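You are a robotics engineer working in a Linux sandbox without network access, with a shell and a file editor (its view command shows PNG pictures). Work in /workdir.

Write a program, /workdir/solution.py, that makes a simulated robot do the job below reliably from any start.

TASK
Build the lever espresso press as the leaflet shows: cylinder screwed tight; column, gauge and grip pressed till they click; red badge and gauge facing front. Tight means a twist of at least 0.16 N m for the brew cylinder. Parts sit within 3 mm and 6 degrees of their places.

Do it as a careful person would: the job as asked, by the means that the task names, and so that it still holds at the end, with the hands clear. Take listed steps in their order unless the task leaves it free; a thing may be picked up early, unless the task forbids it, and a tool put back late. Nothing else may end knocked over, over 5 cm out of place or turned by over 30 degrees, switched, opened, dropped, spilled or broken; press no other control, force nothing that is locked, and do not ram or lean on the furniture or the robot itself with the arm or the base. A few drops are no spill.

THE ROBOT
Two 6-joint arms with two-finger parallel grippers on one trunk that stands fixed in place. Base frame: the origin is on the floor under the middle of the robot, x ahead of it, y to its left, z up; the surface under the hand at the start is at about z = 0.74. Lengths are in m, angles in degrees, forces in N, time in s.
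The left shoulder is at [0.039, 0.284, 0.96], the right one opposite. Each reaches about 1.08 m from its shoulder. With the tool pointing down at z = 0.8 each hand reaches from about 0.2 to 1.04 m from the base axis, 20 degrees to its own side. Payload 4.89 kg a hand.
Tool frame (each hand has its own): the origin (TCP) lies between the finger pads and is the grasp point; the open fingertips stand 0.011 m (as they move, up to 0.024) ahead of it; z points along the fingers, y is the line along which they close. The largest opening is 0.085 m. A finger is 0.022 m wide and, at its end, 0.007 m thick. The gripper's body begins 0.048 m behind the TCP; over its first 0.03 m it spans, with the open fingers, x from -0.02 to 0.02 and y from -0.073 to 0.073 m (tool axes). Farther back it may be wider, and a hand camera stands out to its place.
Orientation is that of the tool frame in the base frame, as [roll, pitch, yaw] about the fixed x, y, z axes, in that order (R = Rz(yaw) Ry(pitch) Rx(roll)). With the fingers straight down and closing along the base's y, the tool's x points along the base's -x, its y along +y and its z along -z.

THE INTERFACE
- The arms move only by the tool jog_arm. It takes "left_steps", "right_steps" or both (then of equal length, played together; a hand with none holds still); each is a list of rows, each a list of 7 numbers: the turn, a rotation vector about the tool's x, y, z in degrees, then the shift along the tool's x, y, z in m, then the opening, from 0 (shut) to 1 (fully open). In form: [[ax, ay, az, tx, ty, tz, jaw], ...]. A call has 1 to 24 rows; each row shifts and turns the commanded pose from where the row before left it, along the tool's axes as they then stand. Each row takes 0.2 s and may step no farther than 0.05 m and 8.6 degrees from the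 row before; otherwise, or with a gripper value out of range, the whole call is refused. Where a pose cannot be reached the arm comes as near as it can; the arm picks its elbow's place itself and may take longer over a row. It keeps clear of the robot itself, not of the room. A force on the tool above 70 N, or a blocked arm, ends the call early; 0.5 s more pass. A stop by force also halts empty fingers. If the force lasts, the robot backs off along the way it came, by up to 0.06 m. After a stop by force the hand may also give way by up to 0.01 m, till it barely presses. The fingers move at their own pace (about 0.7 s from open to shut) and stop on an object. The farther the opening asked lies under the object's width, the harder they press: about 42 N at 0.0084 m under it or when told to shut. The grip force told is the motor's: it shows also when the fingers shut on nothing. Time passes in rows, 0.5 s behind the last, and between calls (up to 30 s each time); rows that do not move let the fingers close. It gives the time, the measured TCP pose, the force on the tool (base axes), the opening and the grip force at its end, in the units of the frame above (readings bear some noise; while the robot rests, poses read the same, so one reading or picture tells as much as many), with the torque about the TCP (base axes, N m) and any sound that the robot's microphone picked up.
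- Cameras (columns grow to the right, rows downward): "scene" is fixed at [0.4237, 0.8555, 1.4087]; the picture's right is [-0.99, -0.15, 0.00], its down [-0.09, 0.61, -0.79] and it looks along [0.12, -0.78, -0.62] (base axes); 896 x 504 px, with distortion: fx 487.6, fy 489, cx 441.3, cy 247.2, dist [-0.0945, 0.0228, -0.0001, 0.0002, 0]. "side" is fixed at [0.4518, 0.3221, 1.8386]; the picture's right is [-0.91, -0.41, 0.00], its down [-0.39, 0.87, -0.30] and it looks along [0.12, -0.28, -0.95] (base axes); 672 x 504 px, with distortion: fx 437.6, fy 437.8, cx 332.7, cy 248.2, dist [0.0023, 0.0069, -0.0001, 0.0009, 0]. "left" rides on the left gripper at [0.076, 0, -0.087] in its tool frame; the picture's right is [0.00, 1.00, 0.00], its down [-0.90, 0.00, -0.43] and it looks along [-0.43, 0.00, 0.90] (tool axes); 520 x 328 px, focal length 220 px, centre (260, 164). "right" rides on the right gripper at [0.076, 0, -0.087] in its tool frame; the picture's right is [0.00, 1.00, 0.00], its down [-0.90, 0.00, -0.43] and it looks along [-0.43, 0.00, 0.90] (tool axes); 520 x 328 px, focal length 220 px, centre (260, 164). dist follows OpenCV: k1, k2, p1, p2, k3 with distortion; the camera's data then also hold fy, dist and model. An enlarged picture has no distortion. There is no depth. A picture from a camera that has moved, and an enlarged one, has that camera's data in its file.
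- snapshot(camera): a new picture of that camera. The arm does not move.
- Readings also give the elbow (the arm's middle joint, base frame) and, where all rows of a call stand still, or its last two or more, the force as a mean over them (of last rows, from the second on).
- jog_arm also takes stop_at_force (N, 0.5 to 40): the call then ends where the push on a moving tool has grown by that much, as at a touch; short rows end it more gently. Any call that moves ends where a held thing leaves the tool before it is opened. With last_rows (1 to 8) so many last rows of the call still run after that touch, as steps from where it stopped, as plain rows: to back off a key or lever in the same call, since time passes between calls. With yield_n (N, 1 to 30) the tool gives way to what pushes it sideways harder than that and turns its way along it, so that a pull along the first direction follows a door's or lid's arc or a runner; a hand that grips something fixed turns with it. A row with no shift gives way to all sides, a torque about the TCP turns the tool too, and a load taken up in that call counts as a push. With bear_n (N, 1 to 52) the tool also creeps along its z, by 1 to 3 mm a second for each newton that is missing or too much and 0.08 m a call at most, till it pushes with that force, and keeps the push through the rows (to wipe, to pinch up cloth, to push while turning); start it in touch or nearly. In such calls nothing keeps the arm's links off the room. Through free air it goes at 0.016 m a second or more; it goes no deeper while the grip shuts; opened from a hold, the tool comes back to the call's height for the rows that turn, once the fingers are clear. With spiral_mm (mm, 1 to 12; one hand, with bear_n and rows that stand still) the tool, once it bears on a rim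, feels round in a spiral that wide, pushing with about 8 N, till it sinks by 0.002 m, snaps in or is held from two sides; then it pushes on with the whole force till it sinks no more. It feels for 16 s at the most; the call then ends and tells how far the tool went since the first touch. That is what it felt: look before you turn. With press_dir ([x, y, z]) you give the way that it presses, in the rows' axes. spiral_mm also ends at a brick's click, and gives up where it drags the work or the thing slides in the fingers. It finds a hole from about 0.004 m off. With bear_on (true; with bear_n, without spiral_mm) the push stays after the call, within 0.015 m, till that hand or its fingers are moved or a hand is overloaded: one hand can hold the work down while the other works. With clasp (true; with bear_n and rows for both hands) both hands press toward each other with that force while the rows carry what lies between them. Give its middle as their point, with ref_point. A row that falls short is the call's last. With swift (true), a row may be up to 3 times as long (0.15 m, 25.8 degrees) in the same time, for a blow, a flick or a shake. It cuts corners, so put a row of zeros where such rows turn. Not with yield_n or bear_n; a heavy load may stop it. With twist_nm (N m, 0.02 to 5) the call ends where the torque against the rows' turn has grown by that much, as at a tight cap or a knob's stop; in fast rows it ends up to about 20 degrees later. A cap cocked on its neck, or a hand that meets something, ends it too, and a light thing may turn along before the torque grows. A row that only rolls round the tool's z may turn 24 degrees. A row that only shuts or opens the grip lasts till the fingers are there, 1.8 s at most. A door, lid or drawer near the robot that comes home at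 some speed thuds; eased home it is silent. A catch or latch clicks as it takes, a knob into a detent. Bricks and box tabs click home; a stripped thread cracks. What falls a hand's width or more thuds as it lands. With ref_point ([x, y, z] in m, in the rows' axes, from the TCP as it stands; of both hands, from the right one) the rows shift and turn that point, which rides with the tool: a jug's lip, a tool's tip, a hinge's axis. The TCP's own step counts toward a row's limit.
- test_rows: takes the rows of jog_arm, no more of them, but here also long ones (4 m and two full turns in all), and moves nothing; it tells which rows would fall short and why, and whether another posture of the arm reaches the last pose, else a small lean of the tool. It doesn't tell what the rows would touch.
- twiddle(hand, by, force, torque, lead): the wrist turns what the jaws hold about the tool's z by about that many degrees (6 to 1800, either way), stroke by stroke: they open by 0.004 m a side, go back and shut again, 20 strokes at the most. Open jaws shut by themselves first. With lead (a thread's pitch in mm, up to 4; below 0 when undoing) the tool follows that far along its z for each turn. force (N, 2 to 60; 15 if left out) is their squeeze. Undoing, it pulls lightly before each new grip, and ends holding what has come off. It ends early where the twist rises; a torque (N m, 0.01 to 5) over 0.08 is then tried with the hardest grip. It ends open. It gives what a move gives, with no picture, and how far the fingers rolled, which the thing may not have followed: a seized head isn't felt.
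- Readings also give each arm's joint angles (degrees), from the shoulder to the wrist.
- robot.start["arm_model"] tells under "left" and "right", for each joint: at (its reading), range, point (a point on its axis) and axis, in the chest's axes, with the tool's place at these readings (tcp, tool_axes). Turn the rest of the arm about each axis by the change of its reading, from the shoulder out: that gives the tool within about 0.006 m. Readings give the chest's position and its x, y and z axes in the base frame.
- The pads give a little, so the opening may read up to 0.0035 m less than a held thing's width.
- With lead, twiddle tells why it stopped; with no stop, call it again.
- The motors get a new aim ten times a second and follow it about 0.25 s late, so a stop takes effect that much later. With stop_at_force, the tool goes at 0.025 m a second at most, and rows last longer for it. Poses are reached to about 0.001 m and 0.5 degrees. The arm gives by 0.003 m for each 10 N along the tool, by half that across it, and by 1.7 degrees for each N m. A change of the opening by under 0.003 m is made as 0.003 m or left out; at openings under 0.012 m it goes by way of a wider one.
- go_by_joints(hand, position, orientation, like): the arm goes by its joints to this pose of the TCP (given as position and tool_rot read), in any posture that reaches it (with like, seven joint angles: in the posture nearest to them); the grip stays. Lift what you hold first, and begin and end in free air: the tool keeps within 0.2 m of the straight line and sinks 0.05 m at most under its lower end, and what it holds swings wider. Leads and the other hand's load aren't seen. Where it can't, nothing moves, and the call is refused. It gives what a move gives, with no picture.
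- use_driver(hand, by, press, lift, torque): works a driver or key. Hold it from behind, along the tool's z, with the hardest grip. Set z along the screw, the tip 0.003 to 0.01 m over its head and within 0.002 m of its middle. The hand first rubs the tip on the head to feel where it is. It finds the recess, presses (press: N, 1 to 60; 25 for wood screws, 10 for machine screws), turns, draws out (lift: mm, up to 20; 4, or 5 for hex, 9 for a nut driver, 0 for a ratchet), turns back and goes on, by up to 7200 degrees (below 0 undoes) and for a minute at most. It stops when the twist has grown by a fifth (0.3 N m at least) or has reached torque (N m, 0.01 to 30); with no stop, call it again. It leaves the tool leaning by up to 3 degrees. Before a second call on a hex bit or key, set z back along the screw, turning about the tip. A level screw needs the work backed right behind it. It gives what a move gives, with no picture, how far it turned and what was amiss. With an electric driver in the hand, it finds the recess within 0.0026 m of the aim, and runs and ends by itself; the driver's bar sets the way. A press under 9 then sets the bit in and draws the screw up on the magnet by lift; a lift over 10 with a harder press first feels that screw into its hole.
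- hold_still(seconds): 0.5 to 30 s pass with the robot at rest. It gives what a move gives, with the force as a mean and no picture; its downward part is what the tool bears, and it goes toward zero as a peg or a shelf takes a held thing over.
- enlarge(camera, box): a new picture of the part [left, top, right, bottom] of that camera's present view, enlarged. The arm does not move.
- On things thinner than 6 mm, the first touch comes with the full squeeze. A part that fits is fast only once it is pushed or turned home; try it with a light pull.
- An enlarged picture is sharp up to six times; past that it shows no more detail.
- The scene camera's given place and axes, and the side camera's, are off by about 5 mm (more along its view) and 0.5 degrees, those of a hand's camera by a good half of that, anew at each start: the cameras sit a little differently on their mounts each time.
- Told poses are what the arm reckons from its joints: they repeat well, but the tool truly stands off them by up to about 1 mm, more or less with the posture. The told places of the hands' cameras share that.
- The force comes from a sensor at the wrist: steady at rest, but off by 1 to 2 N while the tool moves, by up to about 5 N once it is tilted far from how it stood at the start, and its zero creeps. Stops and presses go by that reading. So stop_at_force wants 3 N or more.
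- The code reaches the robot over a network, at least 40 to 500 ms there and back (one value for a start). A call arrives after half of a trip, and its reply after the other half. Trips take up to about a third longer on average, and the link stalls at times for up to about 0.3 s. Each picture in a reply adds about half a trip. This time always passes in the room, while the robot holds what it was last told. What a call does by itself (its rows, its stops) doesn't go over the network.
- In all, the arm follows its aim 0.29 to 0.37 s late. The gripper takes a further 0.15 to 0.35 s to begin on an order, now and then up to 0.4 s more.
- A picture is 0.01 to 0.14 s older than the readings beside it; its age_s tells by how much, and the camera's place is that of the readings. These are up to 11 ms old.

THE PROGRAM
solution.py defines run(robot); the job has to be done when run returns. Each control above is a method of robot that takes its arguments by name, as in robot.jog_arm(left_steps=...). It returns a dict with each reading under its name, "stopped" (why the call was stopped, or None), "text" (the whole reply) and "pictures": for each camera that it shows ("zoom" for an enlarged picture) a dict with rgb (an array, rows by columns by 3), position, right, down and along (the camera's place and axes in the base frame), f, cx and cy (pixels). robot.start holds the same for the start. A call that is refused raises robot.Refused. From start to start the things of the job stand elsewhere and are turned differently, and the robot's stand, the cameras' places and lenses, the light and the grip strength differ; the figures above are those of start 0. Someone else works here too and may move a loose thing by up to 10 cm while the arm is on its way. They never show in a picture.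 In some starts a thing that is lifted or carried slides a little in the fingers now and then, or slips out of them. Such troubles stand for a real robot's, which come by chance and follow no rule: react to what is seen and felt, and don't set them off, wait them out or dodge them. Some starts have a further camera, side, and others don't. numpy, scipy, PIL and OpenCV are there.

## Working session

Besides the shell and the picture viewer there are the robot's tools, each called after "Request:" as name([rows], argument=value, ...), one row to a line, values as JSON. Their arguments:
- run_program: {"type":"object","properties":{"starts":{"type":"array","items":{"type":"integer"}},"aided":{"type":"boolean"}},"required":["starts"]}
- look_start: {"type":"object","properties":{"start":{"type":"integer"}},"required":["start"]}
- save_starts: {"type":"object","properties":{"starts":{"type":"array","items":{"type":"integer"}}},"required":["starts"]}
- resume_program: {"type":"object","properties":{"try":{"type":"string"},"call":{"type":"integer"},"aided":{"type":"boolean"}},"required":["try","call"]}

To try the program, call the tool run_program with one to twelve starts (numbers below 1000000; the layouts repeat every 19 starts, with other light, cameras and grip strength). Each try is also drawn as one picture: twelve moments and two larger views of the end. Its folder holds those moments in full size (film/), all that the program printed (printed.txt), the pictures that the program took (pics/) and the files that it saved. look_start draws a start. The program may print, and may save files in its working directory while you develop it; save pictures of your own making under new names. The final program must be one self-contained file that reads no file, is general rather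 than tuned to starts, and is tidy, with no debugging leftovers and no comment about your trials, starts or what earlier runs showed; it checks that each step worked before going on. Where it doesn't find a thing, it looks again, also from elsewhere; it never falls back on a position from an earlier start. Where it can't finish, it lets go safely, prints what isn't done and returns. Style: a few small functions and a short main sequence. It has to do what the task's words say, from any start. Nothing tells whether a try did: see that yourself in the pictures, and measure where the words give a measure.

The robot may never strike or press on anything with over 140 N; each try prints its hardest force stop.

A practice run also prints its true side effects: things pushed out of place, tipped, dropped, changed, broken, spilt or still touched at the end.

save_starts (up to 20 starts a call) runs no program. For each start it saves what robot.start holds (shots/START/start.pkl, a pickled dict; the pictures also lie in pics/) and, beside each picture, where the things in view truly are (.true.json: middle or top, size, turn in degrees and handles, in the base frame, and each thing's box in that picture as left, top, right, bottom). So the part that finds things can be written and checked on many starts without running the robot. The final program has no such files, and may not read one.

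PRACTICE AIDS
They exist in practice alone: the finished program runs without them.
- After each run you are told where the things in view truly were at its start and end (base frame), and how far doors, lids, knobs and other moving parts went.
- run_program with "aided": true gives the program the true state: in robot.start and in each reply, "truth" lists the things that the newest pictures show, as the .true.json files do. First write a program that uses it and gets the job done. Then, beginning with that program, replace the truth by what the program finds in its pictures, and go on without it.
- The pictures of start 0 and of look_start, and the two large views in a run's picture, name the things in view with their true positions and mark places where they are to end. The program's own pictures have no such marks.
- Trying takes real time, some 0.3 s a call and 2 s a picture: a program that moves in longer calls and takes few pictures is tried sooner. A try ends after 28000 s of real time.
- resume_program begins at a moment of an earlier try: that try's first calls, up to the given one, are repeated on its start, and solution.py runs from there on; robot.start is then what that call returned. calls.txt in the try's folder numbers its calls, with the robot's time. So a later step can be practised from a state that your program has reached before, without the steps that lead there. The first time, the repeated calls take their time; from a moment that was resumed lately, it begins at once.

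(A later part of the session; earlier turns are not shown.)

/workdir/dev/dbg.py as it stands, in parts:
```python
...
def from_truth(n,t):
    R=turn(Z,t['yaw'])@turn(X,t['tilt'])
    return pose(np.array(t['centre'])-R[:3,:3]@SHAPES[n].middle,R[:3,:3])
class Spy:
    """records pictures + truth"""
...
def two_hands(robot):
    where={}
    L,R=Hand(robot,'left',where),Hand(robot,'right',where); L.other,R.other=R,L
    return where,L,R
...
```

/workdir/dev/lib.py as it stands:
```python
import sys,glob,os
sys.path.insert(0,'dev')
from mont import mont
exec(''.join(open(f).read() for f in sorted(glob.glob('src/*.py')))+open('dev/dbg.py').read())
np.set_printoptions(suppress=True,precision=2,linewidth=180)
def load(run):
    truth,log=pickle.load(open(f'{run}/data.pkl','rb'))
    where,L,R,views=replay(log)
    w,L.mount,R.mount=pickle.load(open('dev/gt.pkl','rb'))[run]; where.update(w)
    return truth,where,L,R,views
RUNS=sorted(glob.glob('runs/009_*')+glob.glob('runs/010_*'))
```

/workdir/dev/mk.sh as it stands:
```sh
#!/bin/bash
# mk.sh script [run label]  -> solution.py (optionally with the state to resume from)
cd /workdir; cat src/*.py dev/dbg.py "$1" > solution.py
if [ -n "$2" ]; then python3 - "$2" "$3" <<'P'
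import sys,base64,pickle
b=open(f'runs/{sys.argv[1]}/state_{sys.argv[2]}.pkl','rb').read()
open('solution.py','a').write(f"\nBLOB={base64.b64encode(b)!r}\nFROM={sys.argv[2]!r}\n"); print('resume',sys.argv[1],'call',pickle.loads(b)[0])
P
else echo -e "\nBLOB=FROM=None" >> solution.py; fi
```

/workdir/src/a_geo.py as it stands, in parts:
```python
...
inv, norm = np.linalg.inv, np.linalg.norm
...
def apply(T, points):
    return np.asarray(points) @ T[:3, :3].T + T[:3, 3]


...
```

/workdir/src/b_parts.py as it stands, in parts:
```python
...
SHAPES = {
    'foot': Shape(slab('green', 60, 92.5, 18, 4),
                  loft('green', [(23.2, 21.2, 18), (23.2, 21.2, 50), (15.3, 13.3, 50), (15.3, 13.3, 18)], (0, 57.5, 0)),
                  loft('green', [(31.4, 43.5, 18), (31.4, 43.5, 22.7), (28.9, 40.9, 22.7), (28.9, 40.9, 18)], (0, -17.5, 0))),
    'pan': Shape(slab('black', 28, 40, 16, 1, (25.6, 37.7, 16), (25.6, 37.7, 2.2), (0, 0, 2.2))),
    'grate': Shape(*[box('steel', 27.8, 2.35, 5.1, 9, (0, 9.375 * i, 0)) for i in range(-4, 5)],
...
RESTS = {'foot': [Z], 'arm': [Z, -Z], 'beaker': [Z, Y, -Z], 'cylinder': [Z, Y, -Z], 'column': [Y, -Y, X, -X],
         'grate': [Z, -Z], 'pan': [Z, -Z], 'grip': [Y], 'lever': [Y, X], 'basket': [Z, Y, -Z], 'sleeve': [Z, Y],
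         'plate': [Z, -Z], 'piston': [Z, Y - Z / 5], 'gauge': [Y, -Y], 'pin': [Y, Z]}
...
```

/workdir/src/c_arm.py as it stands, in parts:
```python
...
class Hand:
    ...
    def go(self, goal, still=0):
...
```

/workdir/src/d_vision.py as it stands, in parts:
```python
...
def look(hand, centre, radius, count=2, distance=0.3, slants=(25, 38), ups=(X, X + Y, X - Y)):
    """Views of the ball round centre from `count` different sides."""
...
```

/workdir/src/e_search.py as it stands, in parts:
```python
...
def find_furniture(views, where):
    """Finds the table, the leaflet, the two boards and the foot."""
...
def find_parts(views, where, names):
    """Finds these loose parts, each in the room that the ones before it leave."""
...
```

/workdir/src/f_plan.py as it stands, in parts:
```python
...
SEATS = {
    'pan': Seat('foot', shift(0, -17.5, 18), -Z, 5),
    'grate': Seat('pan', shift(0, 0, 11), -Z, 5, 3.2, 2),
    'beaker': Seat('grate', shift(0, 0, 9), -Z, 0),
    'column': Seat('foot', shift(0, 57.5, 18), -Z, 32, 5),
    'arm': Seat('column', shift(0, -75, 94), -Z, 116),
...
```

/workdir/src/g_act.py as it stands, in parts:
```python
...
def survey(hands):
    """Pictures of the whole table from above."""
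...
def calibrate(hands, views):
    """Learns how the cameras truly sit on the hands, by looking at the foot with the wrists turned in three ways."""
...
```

Request:
resume_program(try="019_start1", call=645, aided=true)

```text
start 1: the program ran to its end; ended at 1350 s after 144 calls; force stops 0; side effects: none; picture: runs/020_start1/film.png
truly, at the start (base frame, m): press foot middle [0.774, 0.033, 0.765], turned 42.0 degrees; drip pan middle [0.616, 0.45, 0.757], turned 6.0 degrees; drip grate middle [0.597, 0.318, 0.753], turned -90.0 degrees; enamel beaker middle [0.56, 0.217, 0.774], turned 75.0 degrees; brew arm middle [0.735, 0.244, 0.766], turned -61.0 degrees; press basket middle [0.607, -0.157, 0.764], turned 61.0 degrees; shower plate middle [0.614, -0.247, 0.753], turned -89.0 degrees; heat sleeve middle [0.703, -0.163, 0.764], turned -89.0 degrees; piston middle [0.69, -0.243, 0.782], turned 96.0 degrees; lever middle [0.772, -0.234, 0.759], turned 1.0 degrees; hinge pin middle [0.826, -0.308, 0.758], turned -179.0 degrees; column middle [0.835, 0.394, 0.763], turned -31.0 degrees; brew cylinder middle [0.638, -0.344, 0.777], turned -53.0 degrees; pressure gauge middle [0.796, -0.361, 0.758], turned 8.0 degrees; lever grip middle [0.824, -0.186, 0.762], turned 1.0 degrees; lever board middle [0.714, -0.251, 0.749], turned -89.0 degrees
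truly, at the end (base frame, m): press foot middle [0.604, 0.033, 0.765], turned -90.0 degrees; drip pan middle [0.586, 0.034, 0.766], turned -90.0 degrees; drip grate middle [0.586, 0.033, 0.773], turned -89.0 degrees; enamel beaker middle [0.586, 0.034, 0.803], turned 58.0 degrees; brew arm middle [0.618, 0.017, 0.869], turned -90.0 degrees; press basket middle [0.587, 0.033, 0.858], turned 74.0 degrees; heat sleeve middle [0.587, 0.033, 0.897], turned -69.0 degrees; piston middle [0.586, 0.033, 0.911], turned 134.0 degrees; lever middle [0.593, 0.033, 0.953], turned -89.0 degrees; hinge pin middle [0.662, 0.024, 0.955], turned 11.0 degrees; column middle [0.662, 0.034, 0.863], turned -90.0 degrees; brew cylinder middle [0.586, 0.033, 0.893], turned 178.0 degrees; pressure gauge middle [0.586, -0.023, 0.892], turned -89.0 degrees; lever grip middle [0.512, 0.031, 0.951], turned -88.0 degrees; lever board middle [0.718, -0.252, 0.749], turned -89.0 degrees; frame board middle [0.682, 0.318, 0.757], turned -90.0 degrees
pped in row 4 (right hand): it sank and bears again, or is held from two sides
[683] lever: advance left 0.1 [-0.1 -0.1  0.6] stopped in row 4 (right hand): force
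[688] lever: check [0.74 0.73] moved [ 0.29 -0.35 -0.21] [0.08 0.52 1.67] vs truth [ 0.1 -0.4  0.4] tilt 92
[694] pin: inspect 0.75 0.63 moved [-1.01 -0.04 -0.58] [ 1.51 -2.49 -0.46] vs truth [-0.1  0.8 -0.3] tilt 90
[694] pin: plan right(17,30)
[699] pin: pre-grasp 0.62 moved [ 0.36 -0.09  0.55] [ 0.04 -0.41 -0.  ] vs truth [-0.4  1.3 -0.4] tilt 90
[701] pin: touched (np.float64(0.0021888243340239914), np.float64(0.5087425989113603))
[706] pin: width 17.5 of 17.7 force [-0.5  0.   4.2]
[712] pin: line up [0.67 0.74] moved [-0.09  0.27 -0.07] [-1.28  0.85 -0.02] vs truth [0.2 0.5 0.3] tilt 88
[719] pin: line up [0.64 0.73] moved [0.32 0.31 0.04] [-0.22 -0.2  -0.05] vs truth [-0.2  0.5  0.9] tilt 87
[725] pin: advance left 25.7 [-0.7 -0.6  0.1] stopped in row 10 (right hand): force
[726] pin: spiral left -0.2 [-0.3 -1.8 -0.1] the right tool went since the first touch: [-0.0006, 0.0259, -0.0007] | stopped in row 4 (right hand): it sank and bears again, or is held from two sides
[727] pin: advance left -0.3 [-0.6 -1.6 -0.1] stopped in row 3 (right hand): force
[732] pin: check [0.75 0.72] moved [-0.31 -1.9   0.24] [-0.01 -0.86  0.  ] vs truth [ 0.2  0.9 -0.8] tilt 92
[738] grip: inspect 0.78 0.67 moved [2.91 0.78 0.75] [ 4.8   1.98 -0.22] vs truth [ 0.7 -0.3 -0.8] tilt 90
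[738] grip: plan right(1,13)
[743] grip: pre-grasp 0.74 moved [-0.74  0.43 -0.28] [-0.03 -0.35  0.01] vs truth [-0.1 -0.  -0.3] tilt 90
[750] grip: width 25.6 of 25.8 force [0.  0.4 1.3]
[758] grip: line up [0.8  0.59] moved [ 0.01  0.64 -0.4 ] [-0.33  0.15  0.01] vs truth [0.2 0.4 0.8] tilt 91
[765] grip: line up [0.78 0.66] moved [ 0.04 -0.19 -0.19] [-0.13  0.06 -0.18] vs truth [-0.1  0.6 -0. ] tilt 92
[771] grip: advance left 34.1 [-0.5  0.1  0.5] 
[772] grip: advance left 10.8 [-0.1 -0.2  0.8] 
[773] grip: advance left 1.3 [-0.8  0.   0.4] stopped in row 13 (right hand): force
[779] grip: squeeze left 1.2 [-3.8  0.3  0.8] [ 5.9 -1.5  1.6] 
[780] grip: squeeze left 1.2 [-4.3  0.2  0.7] [ 8.8 -1.  -0.1] 
[781] grip: squeeze left 1.0 [-8.7 -0.1  1.6] [12.  -3.1  0. ] 
   [782] SOUND ['heard: snap']
[782] grip: squeeze left -0.0 [-9.1 -0.6  1.3] [13.9 -2.3  0.9] heard: snap
[783] grip: relax [-5.4 -0.5  1.3] [ 9.3 -1.1 -0.1] 
[789] grip: check [0.78 0.72] moved [ 0.01  1.53 -0.06] [-2.83  0.03 -0.  ] vs truth [0.  0.1 1.6] tilt 92
```

```bash
cd /workdir && head -12 runs/020_start1/printed.txt | cut -c1-220; ls runs/020_start1/*.jpg; python3 -c "
import cv2,numpy as np,glob,pickle
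a=[cv2.imread(f) for f in ['runs/020_start1/v0719_pin_line.jpg','runs/020_start1/v0732_pin_check.jpg','runs/020_start1/v0765_grip_line.jpg','runs/020_start1/v0789_grip_check.jpg']]
cv2.imwrite('t.jpg',np.vstack(a))
for s in pickle.load(open('runs/020_start1/scenes.pkl','rb')): print(s['call'],s['msg'][:12],s['truth']['lever board']['centre'],s['truth']['lever board']['yaw'],s['truth']['pin'])
" | cut -c1-220
```

```text
[651] lever: inspect 0.79 0.62 moved [-1.97 -3.82  1.7 ] [ -3.63  -0.5  -10.88] vs truth [-0.3 -0.6 -0.8] tilt 90
[651] lever: plan right(15,17)
[656] lever: pre-grasp 0.76 moved [-0.02  0.19 -0.43] [0.24 0.21 0.01] vs truth [-0.3 -0.2 -0.6] tilt 90
[663] lever: width 12.0 of 11.6 force [0.  0.4 0.7]
[672] lever: line up [0.84 0.67] moved [0.51 0.09 0.81] [0.5  0.25 1.84] vs truth [-0.1 -0.2 -0.3] tilt 92
[679] lever: line up [0.8  0.58] moved [-0.26  0.06 -0.06] [ 0.02 -0.13  0.15] vs truth [-0.6 -0.4  0.1] tilt 91
[681] lever: advance left 23.0 [-0.3  0.   0.8] stopped in row 8 (right hand): force
[682] lever: spiral left 0.2 [ 0.  -0.1 -0.2] the right tool went since the first touch: [0.0007, -0.0007, -0.0224] | stopped in row 4 (right hand): it sank and bears again, or is held from two sides
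[683] lever: advance left 0.1 [-0.1 -0.1  0.6] stopped in row 4 (right hand): force
[688] lever: check [0.74 0.73] moved [ 0.29 -0.35 -0.21] [0.08 0.52 1.67] vs truth [ 0.1 -0.4  0.4] tilt 92
[694] pin: inspect 0.75 0.63 moved [-1.01 -0.04 -0.58] [ 1.51 -2.49 -0.46] vs truth [-0.1  0.8 -0.3] tilt 90
[694] pin: plan right(17,30)
runs/020_start1/v0651_lever_inspect.jpg
runs/020_start1/v0656_lever_pre-grasp.jpg
runs/020_start1/v0672_lever_line.jpg
runs/020_start1/v0679_lever_line.jpg
runs/020_start1/v0688_lever_check.jpg
runs/020_start1/v0694_pin_inspect.jpg
runs/020_start1/v0699_pin_pre-grasp.jpg
runs/020_start1/v0712_pin_line.jpg
runs/020_start1/v0719_pin_line.jpg
runs/020_start1/v0732_pin_check.jpg
runs/020_start1/v0738_grip_inspect.jpg
runs/020_start1/v0743_grip_pre-grasp.jpg
runs/020_start1/v0758_grip_line.jpg
runs/020_start1/v0765_grip_line.jpg
runs/020_start1/v0789_grip_check.jpg
651 inspect 0.79 [0.714, -0.251, 0.749] -89.0 {'name': 'hinge pin', 'centre': [0.826, -0.308, 0.758], 'size': [0.018, 0.018, 0.044], 'yaw': -179.0, 'tilt': 90, 'foot_top_z': [0.747, 0.769]}
656 pre-grasp 0. [0.714, -0.251, 0.749] -89.0 {'name': 'hinge pin', 'centre': [0.826, -0.308, 0.758], 'size': [0.018, 0.018, 0.044], 'yaw': -179.0, 'tilt': 90, 'foot_top_z': [0.747, 0.769]}
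672 line up [0.8 [0.714, -0.251, 0.749] -89.0 {'name': 'hinge pin', 'centre': [0.826, -0.308, 0.758], 'size': [0.018, 0.018, 0.044], 'yaw': -179.0, 'tilt': 90, 'foot_top_z': [0.747, 0.769]}
679 line up [0.8 [0.714, -0.251, 0.749] -89.0 {'name': 'hinge pin', 'centre': [0.826, -0.308, 0.758], 'size': [0.018, 0.018, 0.044], 'yaw': -179.0, 'tilt': 90, 'foot_top_z': [0.747, 0.769]}
688 check [0.74  [0.714, -0.251, 0.749] -89.0 {'name': 'hinge pin', 'centre': [0.826, -0.308, 0.758], 'size': [0.018, 0.018, 0.044], 'yaw': -179.0, 'tilt': 90, 'foot_top_z': [0.747, 0.769]}
694 inspect 0.75 [0.714, -0.251, 0.749] -89.0 {'name': 'hinge pin', 'centre': [0.826, -0.308, 0.758], 'size': [0.018, 0.018, 0.044], 'yaw': -179.0, 'tilt': 90, 'foot_top_z': [0.747, 0.769]}
699 pre-grasp 0. [0.714, -0.251, 0.749] -89.0 {'name': 'hinge pin', 'centre': [0.826, -0.308, 0.758], 'size': [0.018, 0.018, 0.044], 'yaw': -179.0, 'tilt': 90, 'foot_top_z': [0.747, 0.769]}
712 line up [0.6 [0.718, -0.252, 0.749] -89.0 {'name': 'hinge pin', 'centre': [0.662, -0.024, 0.956], 'size': [0.018, 0.018, 0.044], 'yaw': -5.0, 'tilt': 88, 'foot_top_z': [0.943, 0.968]}
719 line up [0.6 [0.718, -0.252, 0.749] -89.0 {'name': 'hinge pin', 'centre': [0.662, -0.007, 0.955], 'size': [0.018, 0.018, 0.044], 'yaw': -8.0, 'tilt': 87, 'foot_top_z': [0.943, 0.968]}
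732 check [0.75  [0.718, -0.252, 0.749] -89.0 {'name': 'hinge pin', 'centre': [0.662, 0.024, 0.955], 'size': [0.018, 0.018, 0.044], 'yaw': 11.0, 'tilt': 92, 'foot_top_z': [0.943, 0.966]}
738 inspect 0.78 [0.718, -0.252, 0.749] -89.0 {'name': 'hinge pin', 'centre': [0.662, 0.024, 0.955], 'size': [0.018, 0.018, 0.044], 'yaw': 11.0, 'tilt': 92, 'foot_top_z': [0.943, 0.966]}
743 pre-grasp 0. [0.718, -0.252, 0.749] -89.0 {'name': 'hinge pin', 'centre': [0.662, 0.024, 0.955], 'size': [0.018, 0.018, 0.044], 'yaw': 11.0, 'tilt': 92, 'foot_top_z': [0.943, 0.966]}
758 line up [0.8 [0.718, -0.252, 0.749] -89.0 {'name': 'hinge pin', 'centre': [0.662, 0.024, 0.955], 'size': [0.018, 0.018, 0.044], 'yaw': 11.0, 'tilt': 92, 'foot_top_z': [0.943, 0.966]}
765 line up [0.7 [0.718, -0.252, 0.749] -89.0 {'name': 'hinge pin', 'centre': [0.662, 0.024, 0.955], 'size': [0.018, 0.018, 0.044], 'yaw': 11.0, 'tilt': 92, 'foot_top_z': [0.943, 0.966]}
789 check [0.78  [0.718, -0.252, 0.749] -89.0 {'name': 'hinge pin', 'centre': [0.662, 0.024, 0.955], 'size': [0.018, 0.018, 0.044], 'yaw': 11.0, 'tilt': 92, 'foot_top_z': [0.943, 0.966]}
```

View /workdir/t.jpg

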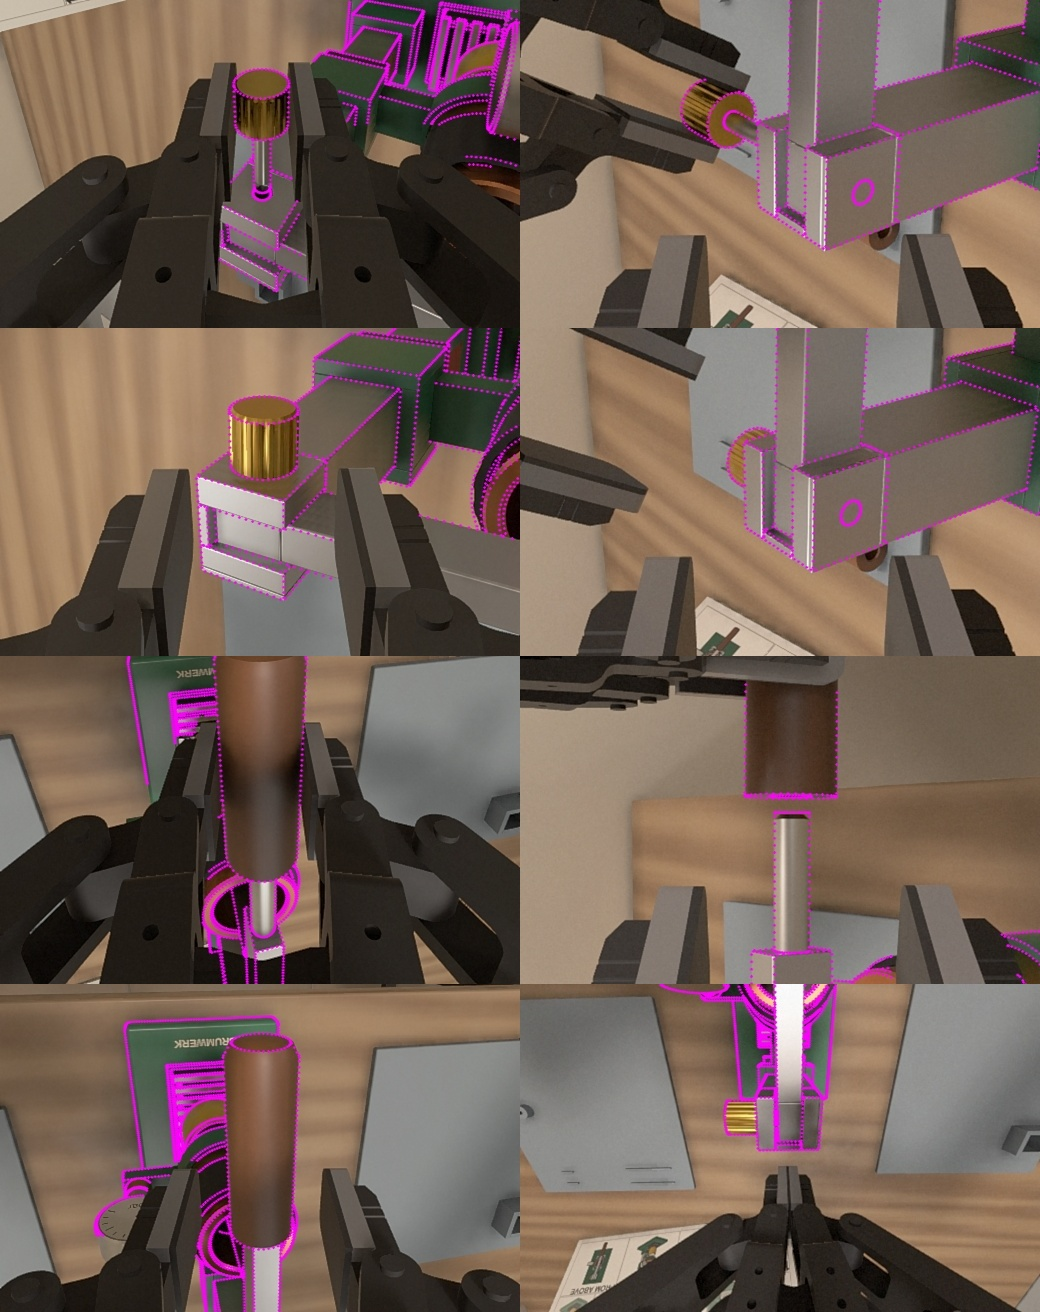

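```bash
cd /workdir
cat dev/plan.py; cat dev/gt.py; cat dev/det.py; cat dev/e4.py; export OMP_NUM_THREADS=1 OPENBLAS_NUM_THREADS=1; (time python3 dev/plan.py 0 > p0.txt 2>&1 &  python3 dev/plan.py 1 > p1.txt 2>&1; wait) ; cat p0.txt p1.txt | cut -c1-420
```

```text
exec(open('dev/lib.py').read())
for run in RUNS[int(sys.argv[1])::2]:
    truth,where,L,R,views=load(run); out=[]
    n=int(run.split('start')[1]); tc={0:(.84,.01),1:(.89,.01),2:(.89,.01),3:(.75,.01),4:(.85,0),5:(.84,0),6:(.89,-.09),7:(.69,-.04),8:(.8,-.09),9:(.6,.01),10:(.7,.01)}[n]
    where['table']=pose((*tc,TABLE))@turn(Z,-90)
    if 'leaflet' in truth: t=truth['leaflet']; where['leaflet']=pose((*t['centre'][:2],TABLE))@turn(Z,t['yaw'])@shift(0,-96,0)
    y=(where['frame board'][1,3]+where['lever board'][1,3])/2
    for name in ['foot',*SEATS]:
        t0=time.time()
        goal=short_of(seat_of(where,name),name,SEATS[name].drop) if name!='foot' else pose((np.clip(tc[0]-.4+.12,.5,1),y,TABLE))@turn(Z,-90)
        try: p=plan((L,R),name,goal)
        except Trouble: p=None
        if not p or len(p)>1 or angle(p[0].start[:3,2],-Z)>20 or time.time()-t0>2: out.append(f"{name[:4]}:"+(''.join(f"{l.hand.name[0]}({angle(l.start[:3,2],-Z):.0f},{angle(l.end[:3,2],-Z):.0f})" for l in p) if p else 'NONE')+(f"[{time.time()-t0:.0f}s]" if time.time()-t0>2 else ''))
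        where[name]=seat_of(where,name) if name!='foot' else goal
    print(n,*out,flush=True)
exec(open('dev/lib.py').read())
RUNS=sorted(glob.glob('runs/009_*')+glob.glob('runs/010_*'))
GT={}; errs={}
for run in RUNS:
    truth,log=pickle.load(open(f'{run}/data.pkl','rb'))
    where,L,R,views=replay(log)
    for n,t in truth.items(): where[n]=from_truth(n,t)
    where.pop('leaflet',0); t0=time.time(); big={n:pose((*where[n][:2,3],TABLE),where[n][:3,:3]) for n in('foot','frame board','lever board')}
    q=fit([v for v in views if v.tag in('foot','survey')],big,[[n] for n in big],(16,10,6,3,2,1),FLAT,slack=(0.6,4),calibrate=True); where.update(big); q=(q,round(time.time()-t0,1))
    out=[]
    for n in list(where):
        vs=[v for v in views if v.tag==n]
        if not vs or n=='foot': continue
        t=truth[n]; best=[]
        for a in ([0] if t['tilt'] in(0,90) or n in('column','gauge') else range(0,360,45)):
            if t['tilt']<45: Rm=turn(turn(Z,a)[:3,0],t['tilt'])@turn(Z,t['yaw'])
            elif n in('beaker','piston'): Rm=turn(Z,t['yaw']+a)@turn(X,t['tilt'])
            else: Rm=turn(Z,t['yaw'])@turn(X,t['tilt'])
            for roll in ([0,-20,20] if n=='gauge' else [0]):
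                Rr=(Rm@turn(Z,roll))[:3,:3]
                where[n]=pose(np.array(t['centre'])-Rr@SHAPES[n].middle,Rr)
                best.append((fit(vs,where,[[n]],(8,5,3,2,1))[0][0],where[n]))
        s,where[n]=max(best,key=lambda b:b[0])
        e=(apply(where[n],SHAPES[n].middle)-truth[n]['centre'])*1000; errs.setdefault(n,[]).append([*e,s]); out.append(e)
    for n in('frame board','lever board'):
        if n in where: where[n]=pose((*where[n][:2,3],TABLE),where[n][:3,:3]); fit([v for v in views if v.tag=='survey'],where,[[n]],(5,3,2),FLAT)
    print(run,q,'L',np.median(out[:3],0),'R',np.median(out[-8:],0),'foot',(apply(where['foot'],SHAPES['foot'].middle)-truth['foot']['centre'])*1000)
    GT[run]=(dict(where),L.mount,R.mount)
for n,e in errs.items(): e=np.array(e); print(n,e[:,:3].mean(0),np.abs(e[:,:3]).max(0),np.sort(e[:,3]))
pickle.dump(GT,open('dev/gt.pkl','wb'))
exec(open('dev/lib.py').read())
def flips(name,T):
    m=SHAPES[name].middle
    return [T@twist(np.r_[np.radians(a)*ax,0,0,0],m) for ax,a in([(X,0),(X,180)]+([(Z,180),(Y,180),(Z,90),(Z,-90)] if name in('column','gauge','lever') else []))]
for run in RUNS[int(sys.argv[1])::2]:
    truth,gt,L,R,views=load(run); t0=time.time(); L.mount=R.mount=np.eye(4)
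    sv=[v for v in views if v.tag=='survey']
    for h in(L,R): h.table_colour=np.median(np.log(np.vstack([v.rgb.reshape(-1,3)[::50] for v in sv if v.hand is h])+4.),0).astype(np.float32)
    where={}; q=find_furniture(sv,where)
    fit([v for v in views if v.tag in('foot','survey')],where,[[n] for n in('foot',*BOARDS)],(16,10,6,3,2,1),FLAT,slack=(0.6,4),calibrate=True)
    print(run,where['table'][:2,3],[round(gap(where[n],gt[n])[0]*1000) for n in('foot',*BOARDS)],(apply(where['leaflet'],(0,.096,0))[:2]-truth['leaflet']['centre'][:2])*1000 if 'leaflet' in truth else '',end=' ')
    find_parts(sv,where,list(RESTS)[1:]); out=[]; t1=time.time()
    for n in list(RESTS)[1:]:
        d,a=offset(n,where[n],gt[n])
        if d>.005 or a>15: out.append(f"{n}({d*1000:.0f},{a:.0f})")
    print('survey:',*out,'t',round(t1-t0)); out=[]
    for n in list(RESTS)[1:]:
        vs=[v for v in views if v.tag==n]
        if not vs: continue
        where[n]=where[n] if offset(n,where[n],gt[n])[0]<0.03 else gt[n]@shift(5,5,5)@turn(Z,70); q=find_near(vs,where,n); d,a=offset(n,where[n],gt[n])
        right=max([r[0] for r in DEBUG if offset(n,r[1],gt[n])[1]<20],default=0); wrong=max([r[0] for r in DEBUG if offset(n,r[1],gt[n])[1]>40],default=0)
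        if d>.003 or a>8 or q[0]<.55 or right-wrong<.05: out.append(f"{n[:4]} {q[0]*100:.0f}/{q[1]*100:.0f}{(right-wrong)*100:+.0f}"+(f" BAD({d*1000:.0f},{a:.0f})" if d>.003 or a>8 else ''))
    print('   close:',*out,round(time.time()-t1),flush=True)
def run(robot):
    robot=Spy(robot); where,L,R=two_hands(robot)
    where['table']=pose((0.8,0.0,TABLE))@turn(Z,-90)
    try:
        R.go(R.home); robot.tag='survey'
        for h,ys in [(L,[0.42,0.15]),(R,[-0.1,-0.35])]:
            for k,y in enumerate(ys):
                for x in [0.3,0.5,0.7][::1-2*k]:
                    c=np.array([x,y,1.18])
                    h.slide(aim(c,c+[0.1,0,-0.44]))
                    robot.enlarge(camera=h.name,box=[87,20,433,238])
            h.slide(h.home)
        for n,t in robot.truth.items(): where[n]=from_truth(n,t)
        where['table']=pose((where['lever'][0,3]+0.12,where['lever board'][1,3]+0.28 if 'lever board' in where else 0,TABLE))@turn(Z,-90)
        if 'leaflet' not in where: where['leaflet']=pose((where['lever'][0,3]+0.26,where['lever'][1,3]-0.04,TABLE))@turn(Z,-90)
        for h,names in [(L,['foot','pan','grate','beaker','column','arm']),(R,['foot','basket','plate','cylinder','sleeve','piston','gauge','lever','pin','grip'])]:
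            for n in names:
                robot.tag=n; t=time.time()
                c=apply(where[n],SHAPES[n].middle)
                if n=='foot': v=[v for up,d,k in((Y,0.22,1),(X,0.36,2),(-Y,0.22,1)) for v in look(h,c,0.11,k,d,ups=(up,))]
                else: v=look(h,c,SHAPES[n].radius+0.012)
                if len(v)<1+3*(n=='foot'): print(n,len(v),round(time.time()-t,1))
            h.go(h.home)
    finally:
        pickle.dump((robot.truth,robot.log),open('data.pkl','wb'))
0 beak:l(39,45) colu:l(47,45) arm:l(30,30) bask:l(25,0) gaug:NONE
1 colu:l(30,28)r(47,15)[3s] arm:l(30,30) gaug:r(0,45)l(45,0)
2 grat:NONE beak:l(45,45) colu:l(17,38)r(52,15)[4s] arm:l(30,30) pist:r(27,51)l(54,0)[2s] gaug:r(0,45)l(45,0)
4 colu:NONE arm:l(30,30) gaug:r(18,60)l(60,0)
6 colu:l(50,54)r(36,45) arm:l(30,30) gaug:r(1,45)l(45,0)
9 beak:l(44,45) colu:l(3,39)r(51,15)[3s] arm:l(30,30) pist:r(2,51)l(54,0) gaug:r(1,45)l(45,0)
7 grat:NONE colu:l(41,45) arm:l(26,30) pist:r(24,51)l(54,0) gaug:r(0,45)l(45,0)
10 beak:l(45,45) colu:NONE arm:l(30,30) gaug:l(18,45)r(45,0)
3 colu:NONE arm:l(30,30) plat:NONE gaug:r(4,45)l(45,0)[2s]
5 beak:NONE colu:l(51,45) arm:l(30,30) gaug:NONE
8 colu:l(47,45) arm:l(30,30) gaug:NONE pin:NONE
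real	0m36.643s
user	0m33.373s
sys	0m0.537s
```

```bash
cd /workdir && head -c 2500 truth_tab.txt; echo; grep -c . truth_tab.txt; ls shots shots/11; ls runs/010_start1 | head -20
```

```text
start 0
   brew arm         [0.801, 0.232, 0.766] [0.098, 0.127, 0.034] 23.0 0 [0.749, 0.783] 
   brew cylinder    [0.567, -0.219, 0.777] [0.057, 0.057, 0.056] 158.0 0 [0.749, 0.805] 
   column           [0.661, 0.284, 0.766] [0.04, 0.036, 0.21] -153.0 92 [0.744, 0.789] 
   drip grate       [0.533, 0.433, 0.75] [0.056, 0.08, 0.009] 114.0 10 [0.739, 0.761] 
   drip pan         [0.656, 0.421, 0.757] [0.056, 0.08, 0.016] 158.0 0 [0.749, 0.765] 
   enamel beaker    [0.465, 0.251, 0.765] [0.052, 0.051, 0.05] 85.0 90 [0.74, 0.791] 
   frame board      [0.67, 0.31, 0.757] [0.26, 0.28, 0.034] -93.0 0 [0.74, 0.774] 
   heat sleeve      [0.625, -0.1, 0.762] [0.059, 0.059, 0.03] -7.0 14 [0.739, 0.784] 
   hinge pin        [0.766, -0.298, 0.758] [0.018, 0.018, 0.044] -180.0 90 [0.747, 0.768] 
   lever            [0.713, -0.224, 0.759] [0.012, 0.019, 0.158] 0.0 90 [0.749, 0.768] 
   lever grip       [0.766, -0.177, 0.762] [0.026, 0.026, 0.08] 0.0 90 [0.747, 0.777] 
   piston           [0.668, -0.261, 0.782] [0.038, 0.038, 0.065] 152.0 0 [0.749, 0.814] 
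   press basket     [0.507, -0.113, 0.762] [0.049, 0.049, 0.031] -32.0 26 [0.734, 0.791] 
   press foot       [0.715, 0.055, 0.765] [0.12, 0.185, 0.05] -104.0 0 [0.74, 0.79] 
   pressure gauge   [0.805, -0.369, 0.754] [0.04, 0.018, 0.058] -142.0 75 [0.731, 0.777] 
   shower plate     [0.688, -0.353, 0.753] [0.047, 0.047, 0.009] 128.0 0 [0.749, 0.758] 
start 1
   brew arm         [0.735, 0.244, 0.766] [0.098, 0.127, 0.034] -61.0 0 [0.749, 0.783] 
   brew cylinder    [0.638, -0.344, 0.777] [0.057, 0.057, 0.056] -53.0 0 [0.749, 0.805] 
   column           [0.835, 0.394, 0.763] [0.04, 0.036, 0.21] -31.0 87 [0.736, 0.79] 
   drip grate       [0.597, 0.318, 0.753] [0.056, 0.08, 0.009] -90.0 0 [0.749, 0.758] 
   drip pan         [0.616, 0.45, 0.757] [0.056, 0.08, 0.016] 6.0 12 [0.74, 0.773] 
   enamel beaker    [0.56, 0.217, 0.774] [0.052, 0.051, 0.05] 75.0 0 [0.749, 0.799] 
   heat sleeve      [0.703, -0.163, 0.764] [0.059, 0.059, 0.03] -89.0 0 [0.749, 0.779] 
   hinge pin        [0.826, -0.308, 0.758] [0.018, 0.018, 0.044] -179.0 90 [0.747, 0.768] 
   lever            [0.772, -0.234, 0.759] [0.012, 0.019, 0.158] 1.0 90 [0.749, 0.768] 
   lever board      [0.714, -0.251, 0.749] [0.26, 0.28, 0.019] -89.0 0 [0.74, 0.759] 
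   lever grip       [0.824, -0.186, 0.762] [0.026, 0.026, 0.08] 1.0 90 [0.747, 0.777] 
   piston           [0.69, -0.243, 0.782] [0.038, 0.038, 0.065] 96.0 0 [0.749, 0.814] 
   press basket     [0.607, -0.157, 
323
shots:
0
1
10
11
12
13
14
15
16
17
18
2
3
4
5
6
7
8
9

shots/11:
pics
start.pkl
calls.txt
data.pkl
film
film.png
pics
printed.txt
solution.py
```

```bash
cd /workdir && cat > dev/e5.py <<'E'
def run(robot):
    robot=Spy(robot); where,L,R=two_hands(robot); hands=(L,R)
    try:
        robot.tag='survey'; views=survey(hands); find_furniture(views,where)
        robot.tag='calib'; calibrate(hands,views); find_parts(views,where,list(RESTS)[1:])
        out=[]
        for n,t in robot.truth.items():
            d=norm(apply(where[n],(0,.096,0) if n=='leaflet' else SHAPES[n].middle)[:2]-t['centre'][:2])
            if d>.012:
                out.append(f'{n}:{d*1000:.0f}')
                if n in RESTS: where[n]=from_truth(n,t)
        for n in SEATS:
            robot.tag=n; c=np.array(robot.truth[n]['centre']); hand=min(hands,key=lambda h: abs(c[1]-0.3*h.side))
            hand.other.go(hand.other.home)
            v=look(hand,c,SHAPES[n].radius+0.012,3)
            if len(v)<3: out.append(f'{n} views {len(v)}')
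        print('table',where['table'][:2,3],'WRONG',*out)
    except Exception: traceback.print_exc()
    finally:
        pickle.dump((robot.truth,robot.log),open('data.pkl','wb'))
E
bash dev/mk.sh dev/e5.py; df -h /workdir | tail -1
```

```text
/dev/vda        252G  2.8G   79G   4% /
```

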